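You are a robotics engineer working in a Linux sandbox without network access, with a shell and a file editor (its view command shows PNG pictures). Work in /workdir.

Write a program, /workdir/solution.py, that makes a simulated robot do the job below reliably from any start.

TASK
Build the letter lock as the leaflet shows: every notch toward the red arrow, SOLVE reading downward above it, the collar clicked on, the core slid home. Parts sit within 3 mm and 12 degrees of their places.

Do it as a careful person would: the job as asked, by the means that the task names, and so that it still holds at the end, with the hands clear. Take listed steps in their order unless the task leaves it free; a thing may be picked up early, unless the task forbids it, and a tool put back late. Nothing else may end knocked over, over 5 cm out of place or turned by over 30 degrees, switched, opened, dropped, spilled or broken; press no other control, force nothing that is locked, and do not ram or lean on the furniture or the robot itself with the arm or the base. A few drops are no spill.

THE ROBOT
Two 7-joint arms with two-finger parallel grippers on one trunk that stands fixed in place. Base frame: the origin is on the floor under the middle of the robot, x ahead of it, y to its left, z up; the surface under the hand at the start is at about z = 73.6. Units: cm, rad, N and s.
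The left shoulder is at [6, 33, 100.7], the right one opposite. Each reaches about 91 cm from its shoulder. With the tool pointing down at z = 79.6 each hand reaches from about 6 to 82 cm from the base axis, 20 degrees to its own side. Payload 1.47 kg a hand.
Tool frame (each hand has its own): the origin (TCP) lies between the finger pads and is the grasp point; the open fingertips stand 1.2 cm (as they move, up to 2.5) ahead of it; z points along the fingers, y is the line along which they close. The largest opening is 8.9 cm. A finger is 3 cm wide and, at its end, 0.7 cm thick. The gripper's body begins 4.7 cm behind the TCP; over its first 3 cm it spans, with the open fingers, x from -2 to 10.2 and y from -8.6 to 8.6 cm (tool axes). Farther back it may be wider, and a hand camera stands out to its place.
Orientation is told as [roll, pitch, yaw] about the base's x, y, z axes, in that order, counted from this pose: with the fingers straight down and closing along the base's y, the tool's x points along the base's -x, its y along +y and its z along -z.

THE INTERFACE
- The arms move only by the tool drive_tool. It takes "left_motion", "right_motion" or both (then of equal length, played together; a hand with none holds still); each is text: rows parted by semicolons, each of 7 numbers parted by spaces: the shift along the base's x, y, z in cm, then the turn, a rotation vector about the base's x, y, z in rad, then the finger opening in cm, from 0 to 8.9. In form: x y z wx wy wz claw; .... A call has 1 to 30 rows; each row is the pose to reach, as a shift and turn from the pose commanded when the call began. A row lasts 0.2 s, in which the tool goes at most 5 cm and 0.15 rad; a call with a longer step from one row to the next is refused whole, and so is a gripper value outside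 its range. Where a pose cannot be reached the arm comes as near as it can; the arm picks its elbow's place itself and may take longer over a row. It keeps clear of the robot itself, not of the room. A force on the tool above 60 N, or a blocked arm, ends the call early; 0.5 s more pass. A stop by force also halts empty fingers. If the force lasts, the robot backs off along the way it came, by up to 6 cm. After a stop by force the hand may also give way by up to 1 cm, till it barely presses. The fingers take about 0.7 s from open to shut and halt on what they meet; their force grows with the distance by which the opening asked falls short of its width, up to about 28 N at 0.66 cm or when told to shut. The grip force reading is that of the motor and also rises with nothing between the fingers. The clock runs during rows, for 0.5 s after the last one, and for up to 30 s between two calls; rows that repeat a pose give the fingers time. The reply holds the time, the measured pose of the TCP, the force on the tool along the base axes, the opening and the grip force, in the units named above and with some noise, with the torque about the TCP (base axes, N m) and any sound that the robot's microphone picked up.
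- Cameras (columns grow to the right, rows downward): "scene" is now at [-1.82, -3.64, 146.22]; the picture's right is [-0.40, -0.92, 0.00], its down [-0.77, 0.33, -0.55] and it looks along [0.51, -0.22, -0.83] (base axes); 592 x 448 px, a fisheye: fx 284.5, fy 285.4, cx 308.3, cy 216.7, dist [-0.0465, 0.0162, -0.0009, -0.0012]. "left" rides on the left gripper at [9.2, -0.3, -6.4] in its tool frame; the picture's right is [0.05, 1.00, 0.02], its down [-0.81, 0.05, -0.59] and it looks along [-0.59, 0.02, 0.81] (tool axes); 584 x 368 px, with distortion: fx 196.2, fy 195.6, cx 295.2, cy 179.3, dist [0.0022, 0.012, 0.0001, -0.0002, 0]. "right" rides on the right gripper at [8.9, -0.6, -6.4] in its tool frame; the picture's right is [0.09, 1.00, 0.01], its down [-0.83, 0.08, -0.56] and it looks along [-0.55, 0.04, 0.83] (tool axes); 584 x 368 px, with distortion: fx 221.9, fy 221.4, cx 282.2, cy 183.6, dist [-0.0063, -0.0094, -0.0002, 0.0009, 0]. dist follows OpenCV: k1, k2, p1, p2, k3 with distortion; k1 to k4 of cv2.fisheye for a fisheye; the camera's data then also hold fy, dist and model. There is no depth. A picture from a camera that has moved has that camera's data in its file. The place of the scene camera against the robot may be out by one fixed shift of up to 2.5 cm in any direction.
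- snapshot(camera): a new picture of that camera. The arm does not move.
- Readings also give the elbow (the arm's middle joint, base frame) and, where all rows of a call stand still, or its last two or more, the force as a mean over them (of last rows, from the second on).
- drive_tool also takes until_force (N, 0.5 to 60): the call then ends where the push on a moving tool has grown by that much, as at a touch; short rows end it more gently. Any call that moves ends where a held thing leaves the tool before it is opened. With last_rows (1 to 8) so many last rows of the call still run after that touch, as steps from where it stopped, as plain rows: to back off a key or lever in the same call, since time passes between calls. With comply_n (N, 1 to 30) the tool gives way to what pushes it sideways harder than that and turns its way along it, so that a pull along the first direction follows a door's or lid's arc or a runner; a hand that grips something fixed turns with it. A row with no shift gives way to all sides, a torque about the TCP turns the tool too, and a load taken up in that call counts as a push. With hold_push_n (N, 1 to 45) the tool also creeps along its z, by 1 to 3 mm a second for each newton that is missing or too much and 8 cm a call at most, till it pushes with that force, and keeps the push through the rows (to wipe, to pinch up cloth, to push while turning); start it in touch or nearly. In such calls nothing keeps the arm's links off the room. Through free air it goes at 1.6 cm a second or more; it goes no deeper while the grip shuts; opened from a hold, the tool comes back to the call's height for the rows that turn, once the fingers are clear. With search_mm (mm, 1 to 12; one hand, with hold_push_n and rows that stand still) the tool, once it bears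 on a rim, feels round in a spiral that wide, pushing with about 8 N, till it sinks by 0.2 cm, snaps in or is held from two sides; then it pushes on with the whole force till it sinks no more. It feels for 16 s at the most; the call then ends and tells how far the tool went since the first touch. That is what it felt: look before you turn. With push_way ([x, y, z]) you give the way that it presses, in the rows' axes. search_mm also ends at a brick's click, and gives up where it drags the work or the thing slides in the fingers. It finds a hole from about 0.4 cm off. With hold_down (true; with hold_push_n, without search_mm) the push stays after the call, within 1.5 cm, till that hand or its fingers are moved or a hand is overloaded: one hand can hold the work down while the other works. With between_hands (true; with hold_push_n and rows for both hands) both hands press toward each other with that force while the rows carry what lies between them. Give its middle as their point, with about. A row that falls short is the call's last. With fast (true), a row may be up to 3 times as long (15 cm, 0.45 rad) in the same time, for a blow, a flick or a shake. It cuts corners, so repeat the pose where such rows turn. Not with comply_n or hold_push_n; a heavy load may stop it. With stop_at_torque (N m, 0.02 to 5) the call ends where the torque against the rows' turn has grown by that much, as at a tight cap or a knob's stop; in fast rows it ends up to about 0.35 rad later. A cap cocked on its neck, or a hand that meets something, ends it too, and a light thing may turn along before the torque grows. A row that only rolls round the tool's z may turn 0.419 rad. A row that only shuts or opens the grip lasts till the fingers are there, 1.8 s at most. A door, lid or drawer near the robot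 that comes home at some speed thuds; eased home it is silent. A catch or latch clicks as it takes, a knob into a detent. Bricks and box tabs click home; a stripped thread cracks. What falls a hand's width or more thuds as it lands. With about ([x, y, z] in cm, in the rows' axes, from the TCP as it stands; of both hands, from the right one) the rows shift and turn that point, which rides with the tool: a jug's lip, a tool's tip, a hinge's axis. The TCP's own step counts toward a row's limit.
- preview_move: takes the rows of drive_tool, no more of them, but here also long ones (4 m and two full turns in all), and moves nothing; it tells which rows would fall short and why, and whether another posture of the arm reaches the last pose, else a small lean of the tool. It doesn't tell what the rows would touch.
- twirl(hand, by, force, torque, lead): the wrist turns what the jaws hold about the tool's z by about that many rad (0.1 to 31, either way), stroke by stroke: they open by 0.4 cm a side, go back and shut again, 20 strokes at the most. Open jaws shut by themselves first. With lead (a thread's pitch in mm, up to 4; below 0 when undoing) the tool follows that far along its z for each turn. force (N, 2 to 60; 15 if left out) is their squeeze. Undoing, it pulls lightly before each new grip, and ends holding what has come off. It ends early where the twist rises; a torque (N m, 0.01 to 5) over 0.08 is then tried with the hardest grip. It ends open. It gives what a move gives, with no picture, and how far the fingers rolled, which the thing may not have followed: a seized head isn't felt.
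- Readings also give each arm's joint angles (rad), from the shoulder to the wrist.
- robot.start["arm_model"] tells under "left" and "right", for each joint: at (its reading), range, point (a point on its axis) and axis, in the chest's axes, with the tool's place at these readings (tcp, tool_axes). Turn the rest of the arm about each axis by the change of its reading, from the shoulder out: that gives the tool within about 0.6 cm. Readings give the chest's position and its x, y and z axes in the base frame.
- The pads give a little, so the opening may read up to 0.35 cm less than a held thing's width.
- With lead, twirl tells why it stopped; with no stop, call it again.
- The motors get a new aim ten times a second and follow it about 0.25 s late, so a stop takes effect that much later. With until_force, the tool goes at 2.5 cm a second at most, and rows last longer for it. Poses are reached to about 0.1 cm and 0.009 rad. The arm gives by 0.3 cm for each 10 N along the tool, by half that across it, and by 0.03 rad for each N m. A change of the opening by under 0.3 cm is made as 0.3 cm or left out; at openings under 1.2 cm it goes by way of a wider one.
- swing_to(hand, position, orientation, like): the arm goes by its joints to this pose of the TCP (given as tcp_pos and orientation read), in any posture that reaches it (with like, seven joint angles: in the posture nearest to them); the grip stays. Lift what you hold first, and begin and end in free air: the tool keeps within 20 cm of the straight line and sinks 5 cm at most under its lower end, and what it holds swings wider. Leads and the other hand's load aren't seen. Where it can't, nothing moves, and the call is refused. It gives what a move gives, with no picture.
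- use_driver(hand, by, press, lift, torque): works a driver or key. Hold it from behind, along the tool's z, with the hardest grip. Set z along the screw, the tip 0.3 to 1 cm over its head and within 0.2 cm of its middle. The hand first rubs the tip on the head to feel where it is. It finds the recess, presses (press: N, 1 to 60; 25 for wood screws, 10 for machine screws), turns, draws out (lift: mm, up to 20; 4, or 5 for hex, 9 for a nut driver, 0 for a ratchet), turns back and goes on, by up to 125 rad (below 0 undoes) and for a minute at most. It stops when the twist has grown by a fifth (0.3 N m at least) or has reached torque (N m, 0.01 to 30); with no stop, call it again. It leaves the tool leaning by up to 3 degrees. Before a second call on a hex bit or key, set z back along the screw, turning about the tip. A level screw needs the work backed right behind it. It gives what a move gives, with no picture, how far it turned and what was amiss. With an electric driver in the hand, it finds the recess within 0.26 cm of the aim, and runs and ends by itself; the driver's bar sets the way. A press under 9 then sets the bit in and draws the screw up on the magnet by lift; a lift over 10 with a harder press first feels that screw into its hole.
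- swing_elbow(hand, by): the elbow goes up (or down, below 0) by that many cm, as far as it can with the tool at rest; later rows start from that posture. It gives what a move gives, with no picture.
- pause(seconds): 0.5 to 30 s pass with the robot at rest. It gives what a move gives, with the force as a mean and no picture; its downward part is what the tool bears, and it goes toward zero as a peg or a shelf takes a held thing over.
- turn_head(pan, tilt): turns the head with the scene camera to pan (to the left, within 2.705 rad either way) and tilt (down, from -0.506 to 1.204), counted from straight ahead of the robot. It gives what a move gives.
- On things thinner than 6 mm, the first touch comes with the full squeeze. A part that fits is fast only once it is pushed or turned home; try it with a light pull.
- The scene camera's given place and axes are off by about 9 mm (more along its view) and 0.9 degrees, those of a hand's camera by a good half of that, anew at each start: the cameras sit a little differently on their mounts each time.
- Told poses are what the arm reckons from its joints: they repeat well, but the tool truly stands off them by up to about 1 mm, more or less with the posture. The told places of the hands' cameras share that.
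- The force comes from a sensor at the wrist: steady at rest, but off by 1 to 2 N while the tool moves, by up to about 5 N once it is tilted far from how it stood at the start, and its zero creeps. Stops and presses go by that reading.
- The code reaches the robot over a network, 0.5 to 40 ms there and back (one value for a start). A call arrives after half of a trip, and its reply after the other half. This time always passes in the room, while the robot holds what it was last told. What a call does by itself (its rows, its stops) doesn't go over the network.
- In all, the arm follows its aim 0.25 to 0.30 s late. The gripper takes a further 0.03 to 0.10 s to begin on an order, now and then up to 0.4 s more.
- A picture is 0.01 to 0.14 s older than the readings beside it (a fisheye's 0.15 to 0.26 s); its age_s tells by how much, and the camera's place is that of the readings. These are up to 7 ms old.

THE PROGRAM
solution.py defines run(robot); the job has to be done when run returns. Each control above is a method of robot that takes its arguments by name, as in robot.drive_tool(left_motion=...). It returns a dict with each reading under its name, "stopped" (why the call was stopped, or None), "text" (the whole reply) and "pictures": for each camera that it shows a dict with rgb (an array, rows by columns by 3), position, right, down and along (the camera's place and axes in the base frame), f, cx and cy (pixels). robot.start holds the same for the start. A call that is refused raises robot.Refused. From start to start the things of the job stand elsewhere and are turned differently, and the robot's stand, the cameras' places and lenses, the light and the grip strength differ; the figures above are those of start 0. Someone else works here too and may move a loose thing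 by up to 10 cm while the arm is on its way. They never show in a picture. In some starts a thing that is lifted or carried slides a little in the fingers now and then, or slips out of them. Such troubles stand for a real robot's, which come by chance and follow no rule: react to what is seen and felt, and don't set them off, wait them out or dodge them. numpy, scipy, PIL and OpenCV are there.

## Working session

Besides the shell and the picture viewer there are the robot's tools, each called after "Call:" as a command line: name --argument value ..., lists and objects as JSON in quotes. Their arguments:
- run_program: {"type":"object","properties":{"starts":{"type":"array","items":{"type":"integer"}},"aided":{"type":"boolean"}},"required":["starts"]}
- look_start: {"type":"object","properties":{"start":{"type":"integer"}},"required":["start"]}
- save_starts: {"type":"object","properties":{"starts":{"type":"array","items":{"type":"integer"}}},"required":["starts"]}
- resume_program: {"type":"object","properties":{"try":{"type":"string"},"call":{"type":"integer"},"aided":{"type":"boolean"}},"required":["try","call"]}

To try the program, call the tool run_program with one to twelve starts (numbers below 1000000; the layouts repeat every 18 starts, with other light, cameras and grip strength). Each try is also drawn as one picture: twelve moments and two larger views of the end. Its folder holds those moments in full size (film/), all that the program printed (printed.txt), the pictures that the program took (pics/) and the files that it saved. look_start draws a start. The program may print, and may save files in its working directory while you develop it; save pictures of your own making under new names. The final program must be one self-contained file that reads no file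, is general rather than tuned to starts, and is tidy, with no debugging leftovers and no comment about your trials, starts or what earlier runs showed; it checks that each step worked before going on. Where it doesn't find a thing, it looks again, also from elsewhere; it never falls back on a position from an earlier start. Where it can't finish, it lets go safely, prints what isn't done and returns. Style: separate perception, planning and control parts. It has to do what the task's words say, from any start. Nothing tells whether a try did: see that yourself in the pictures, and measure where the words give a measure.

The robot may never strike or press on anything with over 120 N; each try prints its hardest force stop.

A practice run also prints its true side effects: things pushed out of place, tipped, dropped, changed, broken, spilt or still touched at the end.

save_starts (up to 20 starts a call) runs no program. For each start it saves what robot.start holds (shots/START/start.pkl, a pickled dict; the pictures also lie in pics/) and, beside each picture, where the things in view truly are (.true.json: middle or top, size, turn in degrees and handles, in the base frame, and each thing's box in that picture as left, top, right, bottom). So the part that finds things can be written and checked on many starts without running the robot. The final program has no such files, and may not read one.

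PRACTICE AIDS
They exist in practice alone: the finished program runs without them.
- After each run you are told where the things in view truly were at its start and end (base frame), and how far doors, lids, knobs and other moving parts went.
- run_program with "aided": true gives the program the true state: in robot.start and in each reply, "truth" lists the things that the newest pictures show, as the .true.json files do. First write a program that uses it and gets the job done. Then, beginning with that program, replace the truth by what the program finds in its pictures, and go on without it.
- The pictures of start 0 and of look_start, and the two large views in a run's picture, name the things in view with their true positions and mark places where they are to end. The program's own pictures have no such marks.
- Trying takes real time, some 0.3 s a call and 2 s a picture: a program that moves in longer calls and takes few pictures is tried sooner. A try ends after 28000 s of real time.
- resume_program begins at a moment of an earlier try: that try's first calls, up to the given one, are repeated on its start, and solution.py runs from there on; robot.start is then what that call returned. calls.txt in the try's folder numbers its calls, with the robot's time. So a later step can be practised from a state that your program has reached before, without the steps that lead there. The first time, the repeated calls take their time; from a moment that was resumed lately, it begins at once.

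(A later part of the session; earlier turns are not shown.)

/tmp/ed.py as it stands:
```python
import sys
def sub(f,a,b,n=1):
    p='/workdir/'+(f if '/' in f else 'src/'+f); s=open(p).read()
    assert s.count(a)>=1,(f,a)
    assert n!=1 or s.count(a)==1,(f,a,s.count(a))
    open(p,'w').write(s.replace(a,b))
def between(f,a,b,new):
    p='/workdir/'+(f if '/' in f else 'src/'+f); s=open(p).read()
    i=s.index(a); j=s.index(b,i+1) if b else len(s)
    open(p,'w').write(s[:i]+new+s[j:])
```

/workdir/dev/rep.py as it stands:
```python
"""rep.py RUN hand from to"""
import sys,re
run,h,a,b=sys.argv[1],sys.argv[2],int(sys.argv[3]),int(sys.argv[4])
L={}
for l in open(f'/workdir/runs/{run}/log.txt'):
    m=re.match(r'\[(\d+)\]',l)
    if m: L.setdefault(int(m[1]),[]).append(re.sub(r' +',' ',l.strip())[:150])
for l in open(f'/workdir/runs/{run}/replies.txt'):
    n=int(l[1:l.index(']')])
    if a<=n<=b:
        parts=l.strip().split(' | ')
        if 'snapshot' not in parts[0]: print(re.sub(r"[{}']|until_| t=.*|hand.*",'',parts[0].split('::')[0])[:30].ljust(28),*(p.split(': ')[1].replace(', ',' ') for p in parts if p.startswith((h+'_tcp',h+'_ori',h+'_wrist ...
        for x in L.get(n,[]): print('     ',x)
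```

```bash
cd /workdir && cat src/70_job.py; cat dev/build.py dev/hooks.py dev/ed.py
```

```text
# ======================================================================================
# The job
# ======================================================================================

TRIES = 14
SHIFTS = 0.1 * np.array([(-1, 0, 0), (1, 0, 0), (0, 1, 0), (0, -1, 0), (-2, 0, 0), (2, 0, 0), (0, 2, 0), (0, -2, 0)])
SPINS = 0.04 * np.array([0, 1, -1, 0, 2, -2])


class Job:
    """Works through the leaflet.  After any trouble it looks over the table again and goes on."""

    def __init__(self, robot):
        self.rig, self.steps = Rig(robot), leaflet_steps()
        self.arms = self.rig.arms
        self.bench = self.planner = None
        self.twists = cycle((0.0, 0.3, -0.3))

    @property
    def to_do(self):
        return self.steps[len(self.bench.mounted) if self.bench else 0:]

    def go(self, arm, goal):
        self.park(self.arms[OTHER[arm.hand]])
        arm.travel(self.planner.route(arm.hand, goal))

    def park(self, arm):
        rest = rest_leg(arm, self.bench.board)[0]
        if arm.aim.distance_to(rest) > 4:
            arm.travel(self.planner.route(arm.hand, rest))

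    def spot_board(self):
        """The board, roughly, as the head's camera shows it."""
        for arm in self.arms.values():
            arm.swing(*rest_leg(arm))
        for pan in (0.0, -0.6, 0.6, 0.0):
            board = find_board([self.rig.look("scene")], ROUGH_LEVEL)
            if board:
                return board
            self.rig.call("turn_head", pan=pan, tilt=1.0)
        raise Trouble("the board is not to be seen")

    def survey(self):
        """Looks over the whole table with both hands, each time from other places."""
        board, twist, pictures = self.bench.board if self.bench else self.spot_board(), next(self.twists), []
        for arm in self.arms.values() if self.bench else ():
            self.park(arm)
        for arm in self.arms.values():
            for leg in survey_legs(arm, board, twist):
                arm.swing(*leg)
                pictures.append(self.rig.look(arm.hand))
        if self.bench:
            review_bench(pictures, self.bench)
        else:
            self.bench = find_bench(pictures)
            self.planner = Planner(self.arms, self.bench)
        note("survey", len(self.bench.loose), "of", len(self.to_do), self.bench.stand.pose.p, self.bench.scale)  # dev

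    def missing(self, shape):
        in_hand = [arm.load for arm in self.arms.values() if arm.load]
        return sum(step.shape is shape for step in self.to_do) > sum(part.shape is shape for part in self.bench.loose + in_hand)

    def take_stock(self):
        """Finds out where everything is, and frees the hands."""
        for _ in range(2):
            self.survey()
            step = self.to_do[0]
            for arm in self.arms.values():
                if arm.load:
                    self.lay_down(arm, step)
            if self.missing(step.shape):
                self.look_on_post(step)
            if not any(self.missing(step.shape) for step in self.to_do):
                return

    def look_on_post(self, step):
        """A part that has left the fingers may have landed on the post."""
        pick = self.planner.post_view(step)
        arm = self.arms[pick.hand]
        self.go(arm, pick.tool)
        self.check_seat(arm, step, POST_TOP)

    def fetch(self, step):
        """Takes a part for the step, after a close look at it."""
        for _ in range(8):
            pick = self.planner.next_pick(step)
            arm, part, planned = self.arms[pick.hand], pick.part, replace(pick.part)
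            note(step.name, pick.hand, part.shape.name, part.pose.p, "tilt", part.pose.tilt, "grip", tool_angles(pick.held_by.R)[:2], pick.spread)  # dev
            arm.set_opening(pick.opening)
            self.go(arm, pick.hover)
            seen = measure_loose(part, self.rig.look(arm.hand), self.bench)
            if not seen:
                self.planner.tried.append(pick)
                raise Trouble(f"the {part.shape.name} is no longer where it was")
            part.pose, part.upside_down = seen.pose, seen.upside_down
            if (seen.pose.angle_to(planned.pose) < 0.15 and seen.pose.distance_to(planned.pose) < 0.5
                    and seen.upside_down == planned.upside_down and self.planner.can_pick(pick, 0.0)):
                break
        else:
            raise Trouble(f"the {step.shape.name} looks different each time")
        self.planner.tried.append(pick)
        arm.move(pick.tool.shifted(0.5 * (pick.hover.p - pick.tool.p)))
        arm.move(pick.tool, step=0.4, limit=TOUCH)
        arm.grasp(part)
        self.bench.loose.remove(part)
        arm.move(pick.tool.raised(2.0), step=0.5, limit=BUMP)
        return arm

    def lay_down(self, arm, step=None):
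        """Sets the load on a free spot of the board; one that topples over has to be found anew."""
        stop = self.planner.stopover(arm.grip, step) or self.planner.stopover(arm.grip)
        if not stop:
            raise Trouble(f"there is no place to lay the {arm.load.shape.name} down")
        note(" lay down", stop.part.pose.p, "FLIP" * int(stop.turns_over), tool_angles(stop.tool.R))  # dev
        self.go(arm, stop.tool.raised(HOVER))
        topples = stop.turns_over
        if not topples and self.see_load(arm, self.rig.look(arm.hand)):
            stop = replace(arm.grip, part=arm.held.at(Pose(stop.part.pose.p, about_z(arm.held.pose.yaw))))
        arm.move(stop.tool.raised(1.5), step=0.5, limit=BUMP)
        arm.press_down(2.5, TOUCH, 0.15)
        arm.set_opening(WIDE_OPEN if topples else stop.opening)
        if not topples:
            self.bench.loose.append(stop.part)
        arm.move(arm.aim.shifted(stop.hover.p - stop.tool.p), step=0.7)

    def see_load(self, arm, picture):
        seen = measure_held(arm.held, arm.pose, picture, self.bench)
        if seen:
            arm.load = seen.at(arm.pose.inverse() @ seen.pose)
        return seen

    def see_stand(self, picture, hiding):
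        stand = measure_stand([picture], self.bench, self.bench.stand, [hiding])
        if not stand:
            raise Trouble("the stand is no longer where it was")
        self.bench.stand = stand

    def sight(self, arm, step):
        """Measures the load and what it goes onto in one picture; gives the pose of its seat."""
        bench, picture = self.bench, self.rig.look(arm.hand)
        if not self.see_load(arm, picture):
            raise Trouble(f"the {step.shape.name} does not show between the fingers")
        self.see_stand(picture, arm.held)
        seat = step.pose(bench.stand, step.level)
        if step.shape is RING:
            tumbler = fit(bench.lock[-1], [picture], play(0.1, 0.1, 0.002, 0.02), [bench.stand, arm.held])
            note("  tumbler", (bench.lock[-1].pose.inverse() @ tumbler.pose).twist, support(tumbler, [picture], [bench.stand, arm.held]))  # dev
            seat = Pose(tumbler.pose.p, about_z(tumbler.pose.yaw + step.spin))
        show(picture, [arm.held, *bench.lock[:-1], tumbler if step.shape is RING else bench.lock[-1]])  # dev
        return seat

    def bring_over_post(self, arm, step):
        """Tells whether the load could be brought there in a grip that is fit for mounting it."""
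        for _ in range(3):
            if not self.planner.can_mount(arm.grip, step):
                break
            self.go(arm, arm.holding_at(step.pose(self.bench.stand, ABOVE_POST)))
            self.sight(arm, step)
            if arm.near(arm.holding_at(step.pose(self.bench.stand, ABOVE_POST)), 0.6, 0.1):
                return True
        return False

    def feed(self, arm, step):
        """Lowers the load as far as the hand can take it.

        Where it catches, the next attempt follows the push of the bevel, or else feels round.
        """
        scale, shifts, spins = self.bench.scale, cycle(SHIFTS), cycle(SPINS)
        mouth = (TUMBLER.height if step.shape is RING else POST_TOP - step.level) * scale
        arm.move(arm.holding_at(step.pose(self.bench.stand, step.level).raised(mouth + 0.9)), step=0.5, limit=TOUCH)
        middle, shift, spin = np.zeros(3), np.zeros(3), 0.0
        for _ in range(TRIES):
            seat = self.sight(arm, step).shifted(middle + shift).spun(spin)
            slide = (release_level(arm.load, arm.grip.held_by, step.level) - step.level) * scale

            def height():
                return arm.held.pose.p[2] - seat.p[2]

            arm.move(arm.holding_at(seat.raised(min(height(), mouth + 0.4))), step=0.5)
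            for stop, force, pace in ((max(mouth - 0.6, slide), TOUCH, 0.12), (slide + 0.6, 1.5 * TOUCH, 0.4),
                                      (slide or -0.3, 1.5 * TOUCH, 0.15)):
                if arm.press_down(height() - stop, force, pace):
                    break
            note(" fed" if height() < slide + 0.4 else " CAUGHT", arm.held.pose.p - seat.p, "m", mouth, "s", slide, (middle + shift)[:2], spin, arm.force)  # dev
            if height() < slide + 0.4:
                return
            pushed = (arm.held.pose.p - seat.p) * [1, 1, 0]
            if np.linalg.norm(pushed) > 0.06:
                middle, shift = np.clip(middle + shift + pushed, -0.3, 0.3), np.zeros(3)
            elif height() > mouth - 0.25:
                shift = about_z(tool_angles(arm.aim.R)[0]) @ next(shifts)
            if height() < mouth - 0.25 or step.shape is RING:
                spin = next(spins) / (2 if step.shape is RING else 1)
            arm.move(arm.aim.raised(0.8), step=0.4)
        raise Trouble(f"the {step.shape.name} does not go down to its seat")

    def click_collar(self, arm):
        """Presses the collar home with both fingertips beside the post."""
        stand, axes = self.bench.stand, tool_axes(tool_angles(arm.aim.R)[0])
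        arm.set_opening(2 * POST_RADIUS * stand.scale + 0.45)
        above = Pose(stand.top + (finger_reach(arm.gap) + 0.9) * UP, axes)
        for force in (18, 34, 52, 52):
            if "snap" not in self.rig.sounds:
                arm.move(above, step=0.5)
                arm.press_down(3.0, force, 0.15)
                note(" pressed", force, arm.pose.p - above.p, arm.force)  # dev
        arm.move(above.raised(1.0), step=0.5)
        if "snap" not in self.rig.sounds:
            print("collar: pressed down hard, but no click was heard")

    def check_seat(self, arm, step, highest, presumed=None):
        """Counts the part on the post as mounted if it sits right, or else as loose, to be taken off again."""
        bench, picture = self.bench, self.rig.look(arm.hand)
        self.see_stand(picture, step.part(bench.stand))
        part = measure_threaded(step.part(bench.stand), highest - step.level, picture, bench) or presumed
        if part and step.is_met_by(part, bench.stand):
            if step.shape is COLLAR:
                self.click_collar(arm)
            bench.mounted.append(part.at(bench.stand.pose.inverse() @ part.pose))
        elif part:
            note(" NOT SEATED")  # dev
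            bench.loose.append(part)

    def mount(self, arm, step):
        self.rig.sounds = ""
        self.feed(arm, step)
        stand, part = self.bench.stand, arm.held
        askew = wrap(step.pose(stand, step.level).yaw - part.pose.yaw)
        if step.shape is RING and abs(askew) > 0.02:
            arm.move(arm.holding_at((arm.aim @ arm.load.pose).spun(askew).raised(0.1)))
        arm.set_opening(part.width + 1.0)
        arm.move(arm.aim.raised(max(stand.top[2] + 1.5 - part.pose.p[2], 0) if step.shape is not CORE else 3.5), step=2.0)
        self.check_seat(arm, step, self.bench.level_of(part), presumed=step.part(stand))

    def carry_out(self, step):
        """Tells whether the step could be done."""
        sure = self.bench is not None
        for _ in range(TRIES):
            try:
                if not sure:
                    self.take_stock()
                    sure = True
                    checkpoint(self)  # dev
                else:
                    arm = self.fetch(step)
                    if arm.load.shape is step.shape and self.bring_over_post(arm, step):
                        self.mount(arm, step)
                    else:
                        sure = not arm.grip.turns_over
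                        self.lay_down(arm, step)
            except Trouble as trouble:
                note("TROUBLE", step.name, trouble)  # dev
                print(f"{step.name}: {trouble}")
                sure = False
            if step not in self.to_do:
                self.planner.tried.clear()
                checkpoint(self)  # dev
                return True
        return False

    def clear_hands(self):
        for arm in self.arms.values() if self.bench else ():
            try:
                if arm.load:
                    self.lay_down(arm)
                self.park(arm)
            except Trouble as trouble:
                print(f"clearing the {arm.hand} hand: {trouble}")


def run(robot):
    job = Job(robot)
    restore(job)  # dev
    for step in job.to_do:
        if not job.carry_out(step):
            break
    job.clear_hands()
    print("Not done: " + ", ".join(step.name for step in job.to_do) if job.to_do else "The lock is built.")
"""build.py final | dev [stop_at] | resume RUN STEP [stop_at]"""
import sys,glob,re,ast
src=''.join(open(f).read() for f in sorted(glob.glob('/workdir/src/*.py')))
mode=sys.argv[1]
if mode=='final':
    out=''.join(l for l in src.splitlines(True) if not l.rstrip().endswith('# dev'))
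else:
    state,call=None,0; rest=sys.argv[2:]
    if mode=='resume':
        for l in open(f'/workdir/runs/{rest[0]}/states.txt'):
            n,c,s=ast.literal_eval(l)
            if n==int(rest[1]): state,call=s,c; break
        print('resume',rest[0],'call',call); rest=rest[2:]
    out=src+open('/workdir/dev/hooks.py').read()+f'STOP_AT={int(rest[0]) if rest else 99}\nCALL0={call}\nSTATE={state!r}\n'
import os
if os.environ.get('EXP'): out+=open(os.environ['EXP']).read()
compile(out,'solution.py','exec'); open('/workdir/solution.py','w').write(out)


# ---- development hooks
import pickle, time, base64, zlib
np.set_printoptions(precision=3, suppress=True, linewidth=200)
DEV = {"calls": 0, "shown": 0, "t0": time.time()}
def note(*a):
    with open("log.txt", "a") as f: print(f"[{DEV['calls']}]", *(f"{x:.3f}" if isinstance(x, (float, np.floating)) else x for x in a), file=f)
def record(rig, control, arguments, reply):
    DEV["calls"] += 1
    with open("replies.txt", "a") as f:
        f.write(f"[{DEV['calls']}] {control} { {k: v for k, v in arguments.items() if 'motion' not in k} } t={time.time()-DEV['t0']:.0f} :: " + " | ".join(reply["text"].splitlines()) + "\n")
    for key in reply:
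        if "sound" in key or "hear" in key: note("SOUND", reply[key])
    for t in reply.get("truth") or []:
        key = (t["name"], tuple(np.round(t["centre"], 1)))
        old = DEV.setdefault("truth", [])
        if not any(k[0] == key[0] and np.linalg.norm(np.subtract(k[1], key[1])) < 0.35 for k in old):
            old.append(key)
            if DEV["calls"] > 48 and min(np.linalg.norm(a.pose.p[:2] - key[1][:2]) for a in rig.arms.values() if a.load or 1) > (4 if any(a.load for a in rig.arms.values()) else 0): note("TRUTH", key[0], np.array(key[1]), t.get("yaw"), t.get("tilt"))
    if control == "snapshot":
        r = {k: v for k, v in rig.reading.items() if k not in ("text", "arm_model")}
        r["pictures"] = {c: {**d, "rgb": cv2.imencode(".jpg", np.asarray(d["rgb"]), [1, 97, cv2.IMWRITE_JPEG_SAMPLING_FACTOR, cv2.IMWRITE_JPEG_SAMPLING_FACTOR_444])[1]} for c, d in r["pictures"].items()}
        r["mounts"] = {k: m.twist for k, m in rig.mounts.items()}
        DEV["last"] = DEV["calls"]
        with open("shots.pkl", "ab") as f: pickle.dump(("shot", DEV["calls"], r), f)
def pack(b): return (b.shape.name, b.pose.twist.tolist(), float(b.scale))
def unpack(t): return Body({s.name: s for s in (STAND, BOARD, SPACER, TUMBLER, RING, COLLAR, CORE)}[t[0]], Pose().nudged(np.array(t[1])), t[2])
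def show(picture, bodies, around=()):
    with open("shots.pkl", "ab") as f: pickle.dump(("fit", DEV["last"], ([pack(b) for b in bodies], [pack(b) for b in around])), f)
def checkpoint(job):
    b = job.bench
    state = dict(board=pack(b.board), stand=pack(b.stand), leaflet=b.leaflet.twist.tolist(), box=b.box.twist.tolist(), loose=[pack(x) for x in b.loose], mounted=[pack(x) for x in b.mounted],
                 mounts={k: m.twist.tolist() for k, m in job.rig.mounts.items()}, arms={h: (a.aim.twist.tolist(), float(a.opening)) for h, a in job.arms.items()})
    with open("states.txt", "a") as f: f.write(repr((len(b.mounted), DEV["calls"], state)) + "\n")
    if len(b.mounted) >= STOP_AT: raise SystemExit
def restore(job):
    if not STATE: return False
    s = STATE
    job.bench = Bench(unpack(s["board"]), unpack(s["stand"]), Pose().nudged(np.array(s["leaflet"])), Pose().nudged(np.array(s["box"])), [unpack(x) for x in s["loose"]], [unpack(x) for x in s["mounted"]])
    job.planner = Planner(job.arms, job.bench)
    for k, t in s["mounts"].items(): job.rig.mounts[k] = Pose().nudged(np.array(t))
    for h, (t, o) in s["arms"].items(): job.arms[h].aim, job.arms[h].opening = Pose().nudged(np.array(t)), o
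    DEV["calls"] = CALL0
    return True
Arm.force = property(lambda self: np.array(self.rig.reading[f'{self.hand}_wrist_force']))
_run = run
def run(robot):
    try: _run(robot)
    except SystemExit: pass
    print("real time %.0f s, cpu %.0f s" % (time.time() - DEV["t0"], time.process_time()))
import glob
def _find(a):
    hits=[p for p in sorted(glob.glob('/workdir/src/*.py'))+['/workdir/dev/hooks.py'] if a in open(p).read()]
    assert len(hits)==1,(a,hits)
    return hits[0],open(hits[0]).read()
def sub(a,b,n=1):
    p,s=_find(a); assert s.count(a)==n,(a,s.count(a))
    open(p,'w').write(s.replace(a,b))
def between(a,b,new):
    p,s=_find(a); i=s.index(a); j=s.index(b,i+1) if b else len(s)
    open(p,'w').write(s[:i]+new+s[j:])
```

```bash
cd /workdir && mkdir -p bak/019 && cp src/*.py bak/019/ && python3 dev/build.py dev && cat dev/feeds.py dev/env.py dev/surv.py dev/exp_drop.py dev/sum.py
```

```text
exec(open('/workdir/dev/shots.py').read())
import re
def replies(run):
    R={}
    for l in open(f'/workdir/runs/{run}/replies.txt'):
        n=int(l[1:l.index(']')]); d={}
        for p in l.strip().split(':: ')[1].split(' | '):
            k,_,v=p.partition(': ')
            if k.endswith(('tcp_pos','orientation','wrist_force')): d[k]=json.loads(v)
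        R[n]=d
    return R
def feeds(run):
    """per successful feed: name, hand, picture calls with the load, call at the end"""
    out=[]
    for l in open(f'/workdir/runs/{run}/log.txt'):
        m=re.match(r'\[(\d+)\] (\w+(?: \w)?) (left|right) .*grip \[(.*)\]',l); n=int(l[1:l.index(']')])
        if m: cur=dict(name=m[2],hand=m[3],lean=float(m[4].split()[1]),pics=[],caught=0)
        elif '  seen' in l: cur['hover']=n
        elif '  gap' in l: cur['grasp']=n
        elif '  held' in l: cur['pics'].append(n)
        elif 'CAUGHT' in l: cur['caught']+=1
        elif ' fed' in l: cur['end']=n; out.append(cur)
        elif 'placed' in l: cur['after']=n
    return out
import glob,pickle,time,json,sys,os
sys.path.insert(0,'/workdir/dev')
from mont import mont
for f in sorted(glob.glob('/workdir/src/*.py')): exec(compile(open(f).read(),f,'exec'))
np.set_printoptions(precision=3,suppress=True,linewidth=170)
def load(f): return pickle.load(open(f,'rb'))
def truth(s):
    T={}
    for c in ['scene','left','right']:
        for t in json.load(open(f'/workdir/shots/{s%18}/pics/000_{c}.true.json'))['things']: T[(t['name'],tuple(t['centre']))]=t
    N={'lock stand':'stand','spacer ring':'spacer','brass tumbler':'tumbler','letter ring':'ring'}
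    return [{**t,'name':N[t['name']]} for t in T.values()]
def draw(pic,bodies,zoom=2,crop=None,around=(),size=None):
    im=pic.rgb[:,:,::-1].astype(np.uint8); o=np.zeros(2)
    if crop is not None:
        px=pic.project(crop.outward(crop.shape.points)); c=(px.max(0)+px.min(0))/2; r=np.ptp(px,axis=0).max()*0.62
        zoom=size/(2*r); o=c-r
        im=cv2.warpAffine(im,np.array([[zoom,0,-o[0]*zoom],[0,zoom,-o[1]*zoom]]),(size,size),flags=cv2.INTER_CUBIC)
    else: im=cv2.warpAffine(im,np.array([[zoom,0,0],[0,zoom,0.]]),(int(im.shape[1]*zoom),int(im.shape[0]*zoom)),flags=cv2.INTER_CUBIC)
    for b in bodies:
        ol=Outline(b,pic,[a for a in list(around)+list(bodies) if a is not b])
        for p,e in zip((ol.pixels-o)*zoom,ol.evidence()):
            x,y=int(round(p[0])),int(round(p[1]))
            if 0<=x<im.shape[1]-1 and 0<=y<im.shape[0]-1: im[y:y+(2 if zoom>3 else 1),x:x+(2 if zoom>3 else 1)]=(255,255,0) if e>0.3 else (255,0,255)
    return np.ascontiguousarray(im if pic.camera=='scene' else im[::-1,::-1])
def note(*a): pass
def show(*a): pass
exec(open('/workdir/dev/env.py').read())
def survey(s):
    f=f'/workdir/runs/{"009" if s<12 else "010"}_start{s}/log.pkl'
    log=load(f); mounts={c:Pose() for c in ('left','right','scene')}
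    return [Picture(r,list(r['pictures'])[0],mounts) for r in log]
SH={'stand':STAND,'spacer':SPACER,'tumbler':TUMBLER,'ring':RING}
def true_bodies(s):
    T=truth(s); st=[t for t in T if t['name']=='stand'][0]; sc=max(st['size'][:2])/13; z=st['foot_top_z'][0]
    return [Body(SH[t['name']],Pose([*t['centre'][:2],z],about_z(np.radians(t['yaw']-90))),sc) for t in sorted(T,key=lambda t:t['name']!='stand') if t['tilt']<2 and t['centre'][2]>z]
def calibrated(s):
    P=survey(s)[2:]; m,b,st,sc=load(f'/workdir/dev/cache/cal{s}.pkl')
    for k in m: P[0].mounts[k]=Pose().nudged(m[k])
    return P,Body(BOARD,Pose().nudged(b),sc),Body(STAND,Pose().nudged(st),sc)
ALL={x.name:x for x in (SPACER,TUMBLER,RING,COLLAR,CORE)}
def found(s,sc):
    F,L,B=load(f'/workdir/dev/cache/found{s}.pkl')
    return [Body(ALL[n],Pose().nudged(t),sc) for n,t in F],Pose().nudged(L),Pose().nudged(B)
# experiment: let go of many parts and survey
def _run(robot):
    job=Job(robot); job.take_stock(); checkpoint(job); RNG=np.random.default_rng()
    for group in ((6,7,8,15),(6,7,8),(8,7,6),(8,6,7,16)):
        for i in group:
            st=job.steps[i]
            try:
                arm=job.fetch(st); job.planner.tried.clear()
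                route=job.planner.route(arm.hand,arm.holding_at(st.pose(job.bench.stand,ABOVE_POST)))
                arm.travel(route[:1]); joints=route[1][1]
                Q=np.linspace(arm.joints,joints,int(np.abs(joints-arm.joints).sum()/0.12)+5); path=[arm.chain.forward(q)[0] for q in Q[1:]]
                k=int(len(path)*RNG.random()**0.6)
                if k: arm.drive(path[:k])
                note("TROUBLE-DROP",arm.load.shape.name,arm.aim.p)
                arm.opening=min(arm.gap+1.0,8.9); arm.load=None; arm.drive(path[k:k+3]+[path[min(k+2,len(path)-1)]]*2)
            except Trouble as e:
                note("TROUBLE exp",e)
                for a in job.arms.values(): a.set_opening(8)
        try: job.survey(); checkpoint(job)
        except Trouble as e: note("TROUBLE exp",e)
"""sum.py RUN : per-start digest"""
import sys,glob,re
for d in sorted(glob.glob(f'/workdir/runs/{sys.argv[1]}*'),key=lambda d:int(d.split('start')[-1])):
    print('==',d.split('/')[-1]); cur=''
    for l in open(d+'/log.txt'):
        m=re.match(r'\[\d+\] (\w+(?: \w)?) (left|right) .*grip \[(.*)\]',l)
        if m: cur=f'{m[1]} {m[2][0]} {m[3].split()[1]}'
        if re.search('CAUGHT|TROUBLE|TRUTH|NOT SEATED|SOUND|lay down|FLIP'+('|'+sys.argv[2] if len(sys.argv)>2 else ''),l): print(f'{cur:18}',re.sub(r' +',' ',l.strip())[:140])
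```

Call:
run_program --starts '[20,21,22,24]'

```text
start 20: the program ran to its end; ended at 789 s after 513 calls; force stops 0; side effects: none; picture: runs/019_start20/film.png
truly, at the start (base frame, cm): lock stand middle [45.5, 1.4, 83.3], turned -5.0 degrees; spacer ring middle [45.6, 17.2, 76.7], turned 95.0 degrees; brass tumbler middle [43.7, 26.5, 76.9], turned 86.0 degrees; letter ring middle [38.7, -13.7, 76.9], turned 74.0 degrees; spacer ring middle [66.5, -0.5, 76.7], turned 21.0 degrees; brass tumbler middle [67.1, 29.0, 76.9], turned 180.0 degrees; letter ring middle [47.1, -36.9, 76.9], turned 101.0 degrees; spacer ring middle [46.1, -11.4, 76.7], turned -23.0 degrees; brass tumbler middle [50.7, 39.2, 76.9], turned 67.0 degrees; letter ring middle [51.3, -29.2, 76.9], turned -164.0 degrees; spacer ring middle [73.1, 20.7, 76.7], turned -13.0 degrees; brass tumbler middle [60.6, 41.9, 75.6], turned -90.0 degrees; letter ring middle [65.3, -20.4, 76.9], turned -50.0 degrees; spacer ring middle [35.6, -29.6, 76.7], turned 165.0 degrees; brass tumbler middle [59.8, 20.3, 76.9], turned 148.0 degrees; letter ring middle [64.9, -28.7, 76.9], turned 45.0 degrees
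truly, at the end (base frame, cm): lock stand middle [45.5, 1.4, 83.3], turned -5.0 degrees; spacer ring middle [45.5, 1.3, 79.9], turned -5.0 degrees; letter ring middle [45.4, 1.5, 82.8], turned 55.0 degrees; spacer ring middle [45.5, 1.4, 87.5], turned -6.0 degrees; brass tumbler middle [45.5, 1.3, 88.5], turned -6.0 degrees; letter ring middle [45.4, 1.4, 80.9], turned -67.0 degrees; spacer ring middle [45.5, 1.4, 81.8], turned -7.0 degrees; letter ring middle [45.5, 1.4, 84.7], turned -126.0 degrees; spacer ring middle [45.5, 1.4, 85.6], turned -5.0 degrees; letter ring middle [45.5, 1.3, 88.4], turned 115.0 degrees; spacer ring middle [45.5, 1.4, 83.7], turned -4.0 degrees; letter ring middle [45.6, 1.5, 86.5], turned 174.0 degrees; toothed core middle [45.5, 1.2, 85.8], turned -8.0 degrees; lock collar middle [45.5, 1.4, 89.7], turned -5.0 degrees
The lock is built.
real time 962 s, cpu 39 s

start 21: the program ran to its end; ended at 988 s after 658 calls; force stops 0; side effects: none; picture: runs/019_start21/film.png
truly, at the start (base frame, cm): lock stand middle [43.9, -4.4, 82.6], turned -176.0 degrees; spacer ring middle [27.9, 9.2, 76.0], turned 176.0 degrees; brass tumbler middle [31.8, 33.9, 76.2], turned -157.0 degrees; letter ring middle [28.2, -22.9, 76.2], turned -77.0 degrees; spacer ring middle [32.3, 21.6, 76.0], turned -11.0 degrees; brass tumbler middle [24.9, 18.2, 75.9], turned 56.0 degrees; letter ring middle [53.6, -37.3, 76.2], turned 36.0 degrees; spacer ring middle [53.6, 17.8, 76.0], turned 84.0 degrees; brass tumbler middle [39.5, 17.9, 76.2], turned 130.0 degrees; letter ring middle [40.3, -20.1, 76.2], turned -72.0 degrees; spacer ring middle [28.9, 0.7, 76.0], turned 125.0 degrees; brass tumbler middle [60.1, 25.2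, 75.6], turned -66.0 degrees; letter ring middle [42.3, -39.3, 76.2], turned 27.0 degrees; spacer ring middle [27.4, -38.3, 76.0], turned 15.0 degrees; brass tumbler middle [39.3, 35.0, 76.2], turned -144.0 degrees; letter ring middle [53.0, -24.2, 76.2], turned -133.0 degrees
truly, at the end (base frame, cm): lock stand middle [44.0, -4.4, 82.6], turned -176.0 degrees; spacer ring middle [44.0, -4.4, 79.2], turned -177.0 degrees; letter ring middle [44.0, -4.4, 87.6], turned -56.0 degrees; spacer ring middle [44.0, -4.5, 84.8], turned -176.0 degrees; letter ring middle [44.0, -4.4, 80.2], turned 124.0 degrees; spacer ring middle [44.0, -4.4, 83.0], turned -177.0 degrees; letter ring middle [44.0, -4.4, 83.9], turned 63.0 degrees; spacer ring middle [44.0, -4.4, 81.1], turned -177.0 degrees; letter ring middle [44.0, -4.4, 82.0], turned -118.0 degrees; spacer ring middle [44.0, -4.3, 86.7], turned -176.0 degrees; letter ring middle [44.0, -4.4, 85.8], turned 4.0 degrees; toothed core middle [43.9, -4.3, 85.0], turned -177.0 degrees; lock collar middle [44.0, -4.4, 88.9], turned -176.0 degrees; orange t-shirt middle [62.1, 49.7, 79.4], its own corners (two of the hem, then the upper outer ends) [[56.2, 47.2, 75.0], [61.6, 50.8, 74.9], [72.2, 48.6, 74.9], [63.1, 44.7, 74.9]], the middle of its top edge [65.4, 48.3, 80.8], 15% lying open
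tumbler 3: the tumbler is no longer where it was
tumbler 3: the right hand did not arrive (stopped in row 4 (right hand): the force on the tool changed by as much as was asked; the commanded pose now lies on the row's line, as far along as the tool got)
collar: the left hand did not arrive (stopped in row 7 (left hand): the held thing left the tool; the commanded pose is now the measured one)
The lock is built.
real time 1123 s, cpu 71 s

start 22: the program ran to its end; ended at 940 s after 615 calls; force stops 0; side effects: none; picture: runs/019_start22/film.png
truly, at the start (base frame, cm): lock stand middle [31.7, -2.0, 82.3], turned 15.0 degrees; spacer ring middle [54.6, 13.0, 75.7], turned 125.0 degrees; brass tumbler middle [32.5, 24.3, 75.9], turned 114.0 degrees; letter ring middle [44.6, -15.2, 75.9], turned 58.0 degrees; spacer ring middle [40.6, 25.4, 75.7], turned 34.0 degrees; brass tumbler middle [33.4, 39.1, 75.5], turned 79.0 degrees; letter ring middle [30.6, -28.4, 75.9], turned -49.0 degrees; spacer ring middle [43.0, 31.6, 75.7], turned 83.0 degrees; brass tumbler middle [57.2, 22.0, 75.9], turned -16.0 degrees; letter ring middle [56.0, -20.9, 75.9], turned 137.0 degrees; spacer ring middle [46.6, 0.5, 75.7], turned -164.0 degrees; brass tumbler middle [53.4, 31.8, 75.9], turned 123.0 degrees; letter ring middle [50.4, -29.1, 75.9], turned -106.0 degrees; spacer ring middle [28.4, -39.7, 75.7], turned -179.0 degrees; brass tumbler middle [42.9, 39.9, 74.6], turned 168.0 degrees; letter ring middle [42.4, -40.1, 75.9], turned 75.0 degrees
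truly, at the end (base frame, cm): lock stand middle [31.7, -2.0, 82.3], turned 15.0 degrees; spacer ring middle [31.8, -2.0, 82.8], turned 15.0 degrees; letter ring middle [31.8, -2.0, 85.6], turned -165.0 degrees; spacer ring middle [31.8, -2.0, 79.0], turned 16.0 degrees; letter ring middle [31.8, -1.9, 81.8], turned 74.0 degrees; spacer ring middle [31.8, -2.0, 80.9], turned 15.0 degrees; letter ring middle [31.8, -2.0, 83.7], turned -106.0 degrees; spacer ring middle [31.8, -2.0, 84.7], turned 14.0 degrees; letter ring middle [31.7, -1.9, 87.5], turned 135.0 degrees; spacer ring middle [31.7, -2.0, 86.6], turned 14.0 degrees; letter ring middle [31.7, -1.9, 79.9], turned -45.0 degrees; toothed core middle [31.8, -2.1, 84.8], turned 16.0 degrees; lock collar middle [31.7, -2.0, 88.8], turned 15.0 degrees
tumbler 1: the tumbler is not between the fingers
tumbler 3: the left hand did not arrive (stopped in row 5 (left hand): the force on the tool changed by as much as was asked; the commanded pose now lies on the row's line, as far along as the tool got)
The lock is built.
real time 1058 s, cpu 61 s

start 24: the program ran to its end; ended at 780 s after 509 calls; force stops 0; side effects: none; picture: runs/019_start24/film.png
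truly, at the start (base frame, cm): lock stand middle [40.4, 5.1, 83.5], turned 72.0 degrees; spacer ring middle [28.4, 34.4, 76.7], turned -73.0 degrees; brass tumbler middle [58.4, 29.3, 76.9], turned 27.0 degrees; letter ring middle [34.5, -23.0, 76.9], turned -128.0 degrees; spacer ring middle [51.9, 23.7, 76.7], turned 160.0 degrees; brass tumbler middle [28.5, 25.3, 76.9], turned 146.0 degrees; letter ring middle [49.6, -18.3, 76.9], turned -132.0 degrees; spacer ring middle [55.7, 37.6, 76.7], turned -72.0 degrees; brass tumbler middle [42.1, 52.1, 76.5], turned -117.0 degrees; letter ring middle [44.5, -7.3, 76.9], turned -169.0 degrees; spacer ring middle [30.4, 47.1, 76.7], turned -2.0 degrees; brass tumbler middle [47.4, 39.8, 76.9], turned 58.0 degrees; letter ring middle [60.8, -17.9, 76.9], turned -4.0 degrees; spacer ring middle [57.4, 13.9, 76.7], turned -120.0 degrees; brass tumbler middle [56.6, 45.4, 76.9], turned 6.0 degrees; letter ring middle [60.7, -5.1, 76.9], turned 176.0 degrees
truly, at the end (base frame, cm): lock stand middle [46.2, 4.4, 83.5], turned 74.0 degrees; spacer ring middle [46.1, 4.3, 87.8], turned 74.0 degrees; letter ring middle [46.2, 4.3, 81.0], turned 14.0 degrees; spacer ring middle [46.2, 4.4, 80.0], turned 73.0 degrees; letter ring middle [46.2, 4.3, 82.9], turned 131.0 degrees; spacer ring middle [46.2, 4.4, 82.0], turned 75.0 degrees; brass tumbler middle [46.2, 4.4, 88.8], turned 74.0 degrees; letter ring middle [46.1, 4.3, 84.9], turned -46.0 degrees; spacer ring middle [46.2, 4.4, 85.9], turned 75.0 degrees; letter ring middle [46.2, 4.4, 86.8], turned -106.0 degrees; spacer ring middle [46.2, 4.3, 83.9], turned 74.0 degrees; letter ring middle [46.2, 4.3, 88.8], turned -166.0 degrees; toothed core middle [46.3, 4.4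, 86.1], turned 74.0 degrees; lock collar middle [46.2, 4.4, 90.1], turned 74.0 degrees; orange t-shirt middle [61.0, 64.8, 79.9], its own corners (two of the hem, then the upper outer ends) [[55.2, 61.9, 75.5], [60.4, 66.0, 75.5], [71.1, 64.7, 75.5], [63.3, 60.4, 75.4]], the middle of its top edge [64.2, 63.9, 81.3], 15% lying open
The lock is built.
real time 961 s, cpu 47 s
```

```bash
cd /workdir && python3 dev/sum.py 019
```

```text
== 019_start20
collar r 0.2       [484] SOUND snap
== 019_start21
tumbler 3 l -0.    [241] TROUBLE tumbler 3 the tumbler is no longer where it was
tumbler 3 r -0.    [292] TROUBLE tumbler 3 the right hand did not arrive (stopped in row 4 (right hand): the force on the tool changed by as much as was asked;
collar l -0.       [579] SOUND snap
collar l -0.       [581] TROUBLE collar the left hand did not arrive (stopped in row 7 (left hand): the held thing left the tool; the commanded pose is now the
== 019_start22
tumbler 1 l -0.    [81] TROUBLE tumbler 1 the tumbler is not between the fingers
tumbler 3 l -0.    [295] TROUBLE tumbler 3 the left hand did not arrive (stopped in row 5 (left hand): the force on the tool changed by as much as was asked; t
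collar l -0.       [586] SOUND snap
== 019_start24
collar r -0.       [479] SOUND snap
```

View /workdir/runs/019_start21/film.png

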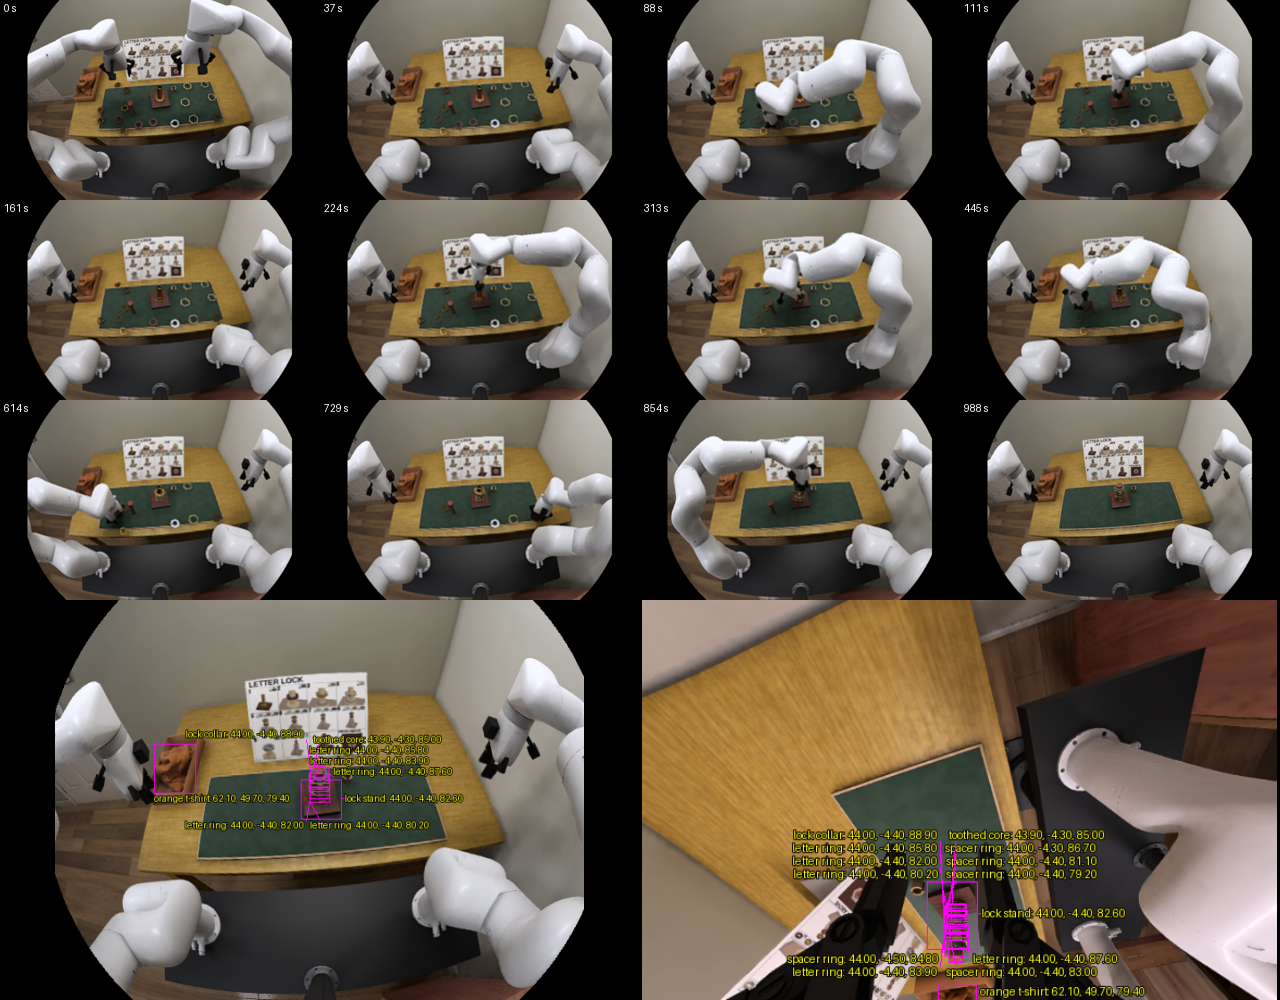

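```bash
cd /workdir && awk -F'[][]' '$2>=232 && $2<=345' runs/019_start21/log.txt | cut -c1-200; echo; awk -F'[][]' '$2>=560 && $2<=630' runs/019_start21/log.txt | cut -c1-200; python3 dev/rep.py 019_start21 right 288 293; python3 dev/rep.py 019_start21 left 572 583
```

```text
[235]   stand [43.92  -4.308] [-0.019  0.014] 0.001 0.506
[235]   placed [-0.007 -0.024 -0.032  0.009  0.009  0.002] 0.476 0.476
[235] tumbler 3 left tumbler [59.896 25.182 75.171] tilt 0.315 grip [ 0.524 -0.   ] 1.300
[241]   seen [-0.338  0.282 -0.537 -0.009  0.021 -2.44 ] 0.112
[241] TROUBLE tumbler 3 the tumbler is no longer where it was
[285]   stand [43.956 -4.323] [ 0.037 -0.015] 0.001 0.585
[285] survey 10 of 10 [43.956 -4.323 75.726] 0.934
[285] tumbler 3 right tumbler [39.453 17.949 75.746] tilt 0.000 grip [-2.618 -0.   ] 1.300
[290]   seen [-0.008 -0.035  0.008 -0.    -0.     0.   ] 0.628
[292] TROUBLE tumbler 3 the right hand did not arrive (stopped in row 4 (right hand): the force on the tool changed by as much as was asked; the commanded pose now lies on the row's line, as far along
[336]   stand [43.941 -4.336] [-0.016 -0.012] -0.001 0.564
[336] survey 10 of 10 [43.941 -4.336 75.726] 0.934
[336] tumbler 3 left tumbler [67.23  25.77  74.425] tilt 0.001 grip [-0.524 -0.   ] 1.300
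[341]   seen [ 0.045  0.046  0.008 -0.    -0.001 -0.   ] 0.582
[344]   gap 0.043 force [ 0.1  0.7 -0.8] grip 24.300

[562]   red 0.661
[562]   held [-0.003  0.031  0.039  0.002 -0.005  0.001] 0.488
[562]   stand [43.905 -4.356] [ 0.008 -0.001] 0.001 0.478
[565]   red 0.577
[565]   held [ 0.029 -0.003 -0.022  0.    -0.003 -0.003] 0.509
[565]   stand [43.915 -4.36 ] [ 0.01  -0.005] -0.003 0.518
[568]  fed [0.016 0.004 0.099] m 0.971 s 0.000 [0. 0.] 0.000 [-0.2  0.7 -1. ]
[572]   stand [43.917 -4.314] [0.002 0.047] -0.000 0.516
[572]   placed [-0.032 -0.04   0.097  0.013 -0.012  0.002] 0.546 0.546
[575]  pressed 18 [ 0.043  0.044 -0.675] [-0.9  0.7  0.1]
[577]  pressed 34 [ 0.103 -0.066 -0.645] [-0.7  1.3  1.7]
[579] SOUND snap
[580]  pressed 52 [ 0.153 -0.086 -0.815] [-11.   11.7  35.1]
[581] TROUBLE collar the left hand did not arrive (stopped in row 7 (left hand): the held thing left the tool; the commanded pose is now the measured one)
[625]   stand [43.961 -4.333] [ 0.044 -0.019] 0.001 0.525
[625] survey 1 of 2 [43.961 -4.333 75.726] 0.934
[628]   stand [43.96  -4.399] [-0.001 -0.066] -0.005 0.501
[628]   placed [ 0.003 -0.02   0.016  0.008  0.006  0.01 ] 0.460 0.460
[630] core right core [35.819 12.069 75.732] tilt 0.002 grip [ 3.142 -0.   ] 1.300
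[288] drive_tool force: 12.0 [39.44 17.93 82.6] [0.002 0.0 -1.911] [0.5 -0.1 -0.1] 5.57
[289] pause seconds: 0.5     [39.45 17.94 82.64] [0.002 0.002 -1.911] [0.5 -0.2 -0.4] 5.57
      [290] seen [-0.008 -0.035 0.008 -0. -0. 0. ] 0.628
[291] drive_tool             [39.52 17.92 80.46] [0.002 0.002 -1.911] [0.7 -0.3 -0.2] 5.57
[292] drive_tool force: 4.0  [39.5 18.0 79.86] [0.002 0.0 -1.911] [0.6 -0.5 -0.5] 5.57 stopped in row 4 (
      [292] TROUBLE tumbler 3 the right hand did not arrive (stopped in row 4 (right hand): the force on the tool changed by as much as was asked; the comma
[293] drive_tool             [39.49 17.84 94.81] [0.002 0.002 -1.911] [0.6 -0.5 -0.7] 5.57
      [572] stand [43.917 -4.314] [0.002 0.047] -0.000 0.516
      [572] placed [-0.032 -0.04 0.097 0.013 -0.012 0.002] 0.546 0.546
[573] drive_tool             [43.97 -4.37 93.22] [0.007 0.007 2.168] [-0.3 0.6 -1.2] 3.23
[574] drive_tool             [43.95 -4.28 92.73] [0.0 0.002 2.168] [-0.2 0.7 -1.1] 3.23
[575] drive_tool force: 18   [43.96 -4.27 92.04] [0.0 0.0 2.168] [-0.9 0.7 0.1] 3.23 stopped in row 13 
      [575] pressed 18 [ 0.043 0.044 -0.675] [-0.9 0.7 0.1]
[576] drive_tool             [43.89 -4.37 92.67] [0.0 0.002 2.168] [-0.3 0.5 -1.2] 3.23
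[577] drive_tool force: 34   [44.02 -4.38 92.07] [0.0 0.003 2.172] [-0.7 1.3 1.7] 2.8 stopped in row 20 
      [577] pressed 34 [ 0.103 -0.066 -0.645] [-0.7 1.3 1.7]
[578] drive_tool             [43.96 -4.35 92.61] [0.0 0.004 2.17] [-0.2 0.4 -1.2] 3.2
[579] drive_tool force: 52   [44.05 -4.4 91.9] [0.003 0.004 2.171] [-10.4 11.4 33.6] 3.04
      [579] SOUND snap
[580] drive_tool force: 52   [44.07 -4.4 91.9] [0.005 0.004 2.171] [-11.0 11.7 35.1] 3.07
      [580] pressed 52 [ 0.153 -0.086 -0.815] [-11. 11.7 35.1]
[581] drive_tool             [43.91 -4.28 92.6] [0.0 0.0 2.171] [-0.4 0.7 -1.4] 3.28 stopped in row 7 (
      [581] TROUBLE collar the left hand did not arrive (stopped in row 7 (left hand): the held thing left the tool; the commanded pose is now the measured 
[582] drive_tool             [43.87 -4.22 95.02] [0.0 0.0 2.171] [-0.4 0.7 -1.3] 3.28
[583] swing_to               [30.95 35.86 106.0] [0.002 -0.004 -1.198] [-0.1 0.6 -1.3] 3.28
```

```bash
cd /workdir && awk -F'[][]' '$2>=68 && $2<=135' runs/019_start22/log.txt | cut -c1-200; echo; awk -F'[][]' '$2>=285 && $2<=350' runs/019_start22/log.txt | cut -c1-200; python3 dev/rep.py 019_start22 left 76 82; python3 dev/rep.py 019_start22 left 290 296
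```

```text
[71]   stand [31.735 -1.997] [-0.022 -0.019] -0.001 0.489
[71]   placed [ 0.028  0.022 -0.009 -0.     0.002  0.01 ] 0.531 0.531
[71] tumbler 1 left tumbler [53.397 31.796 75.408] tilt 0.000 grip [ 2.618 -0.   ] 1.300
[77]   seen [-0.024 -0.014  0.017  0.    -0.    -0.   ] 0.702
[80]   gap -0.744 force [-0.2 -0.1  0.1] grip 0.100
[81] TROUBLE tumbler 1 the tumbler is not between the fingers
[125]   stand [31.716 -1.973] [-0.019  0.024] -0.003 0.502
[125] survey 16 of 16 [31.716 -1.973 75.408] 0.946
[125] tumbler 1 left tumbler [57.213 21.959 75.417] tilt 0.000 grip [-2.618 -0.   ] 1.300
[130]   seen [ 0.016 -0.011  0.013 -0.     0.     0.004] 0.738
[133]   gap 0.036 force [-0.3  0.   0.1] grip 20.400

[287]   stand [31.737 -1.972] [ 0.009 -0.004] -0.002 0.474
[287]   placed [0.036 0.01  0.057 0.006 0.002 0.   ] 0.625 0.625
[287] tumbler 3 left tumbler [42.888 39.898 74.09 ] tilt 0.000 grip [-2.618 -0.   ] 1.300
[293]   seen [0.017 0.008 0.002 0.    0.    0.002] 0.674
[295] TROUBLE tumbler 3 the left hand did not arrive (stopped in row 5 (left hand): the force on the tool changed by as much as was asked; the commanded pose now lies on the row's line, as far along a
[339]   stand [31.718 -1.944] [-0.019  0.028] 0.002 0.464
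[339] survey 10 of 10 [31.718 -1.944 75.408] 0.946
[339] tumbler 3 left tumbler [33.364 38.866 74.984] tilt 0.382 grip [ 2.618 -0.   ] 1.300
[344]   seen [ 0.023 -0.028  0.106 -0.005 -0.002 -0.003] 0.589
[347]   gap 0.036 force [ 1.7 -0.1  2.4] grip 22.000
[76] pause seconds: 0.5      [53.4 31.77 82.31] [-0.003 0.0 -3.093] [-0.2 -0.1 0.1] 5.59
      [77] seen [-0.024 -0.014 0.017 0. -0. -0. ] 0.702
[78] drive_tool              [53.43 31.79 80.09] [-0.002 0.0 -3.093] [0.0 0.1 0.1] 5.59
[79] drive_tool force: 4.0   [53.39 31.81 77.75] [-0.003 -0.002 -3.093] [-0.1 -0.1 0.0] 5.59
[80] drive_tool              [53.38 31.8 77.8] [-0.003 -0.002 -3.093] [-0.2 -0.1 0.1] 3.59
      [80] gap -0.744 force [-0.2 -0.1 0.1] grip 0.100
[81] drive_tool              [53.38 31.8 77.8] [-0.003 0.0 -3.093] [-0.1 -0.2 -0.1] 3.59
      [81] TROUBLE tumbler 1 the tumbler is not between the fingers
[82] drive_tool              [53.35 31.76 94.99] [-0.003 0.0 -3.093] [0.2 -0.1 -0.5] 3.59
[290] swing_to               [42.9 39.97 94.53] [0.002 -0.005 -1.26] [0.0 0.2 -0.2] 5.64
[291] drive_tool force: 12.0 [42.87 39.95 80.95] [0.0 -0.003 -1.263] [-0.1 0.1 0.0] 5.64
[292] pause seconds: 0.5     [42.87 39.95 80.97] [0.002 -0.003 -1.263] [-0.1 0.1 -0.1] 5.64
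      [293] seen [0.017 0.008 0.002 0. 0. 0.002] 0.674
[294] drive_tool             [42.89 39.91 78.72] [0.002 -0.003 -1.263] [0.0 0.0 -0.4] 5.64
[295] drive_tool force: 4.0  [42.89 39.94 77.45] [0.0 -0.003 -1.255] [-0.3 0.6 -0.2] 5.64 stopped in row 5 (
      [295] TROUBLE tumbler 3 the left hand did not arrive (stopped in row 5 (left hand): the force on the tool changed by as much as was asked; the command
[296] drive_tool             [42.87 39.93 94.62] [0.002 -0.003 -1.255] [0.2 0.4 -0.5] 5.64
```

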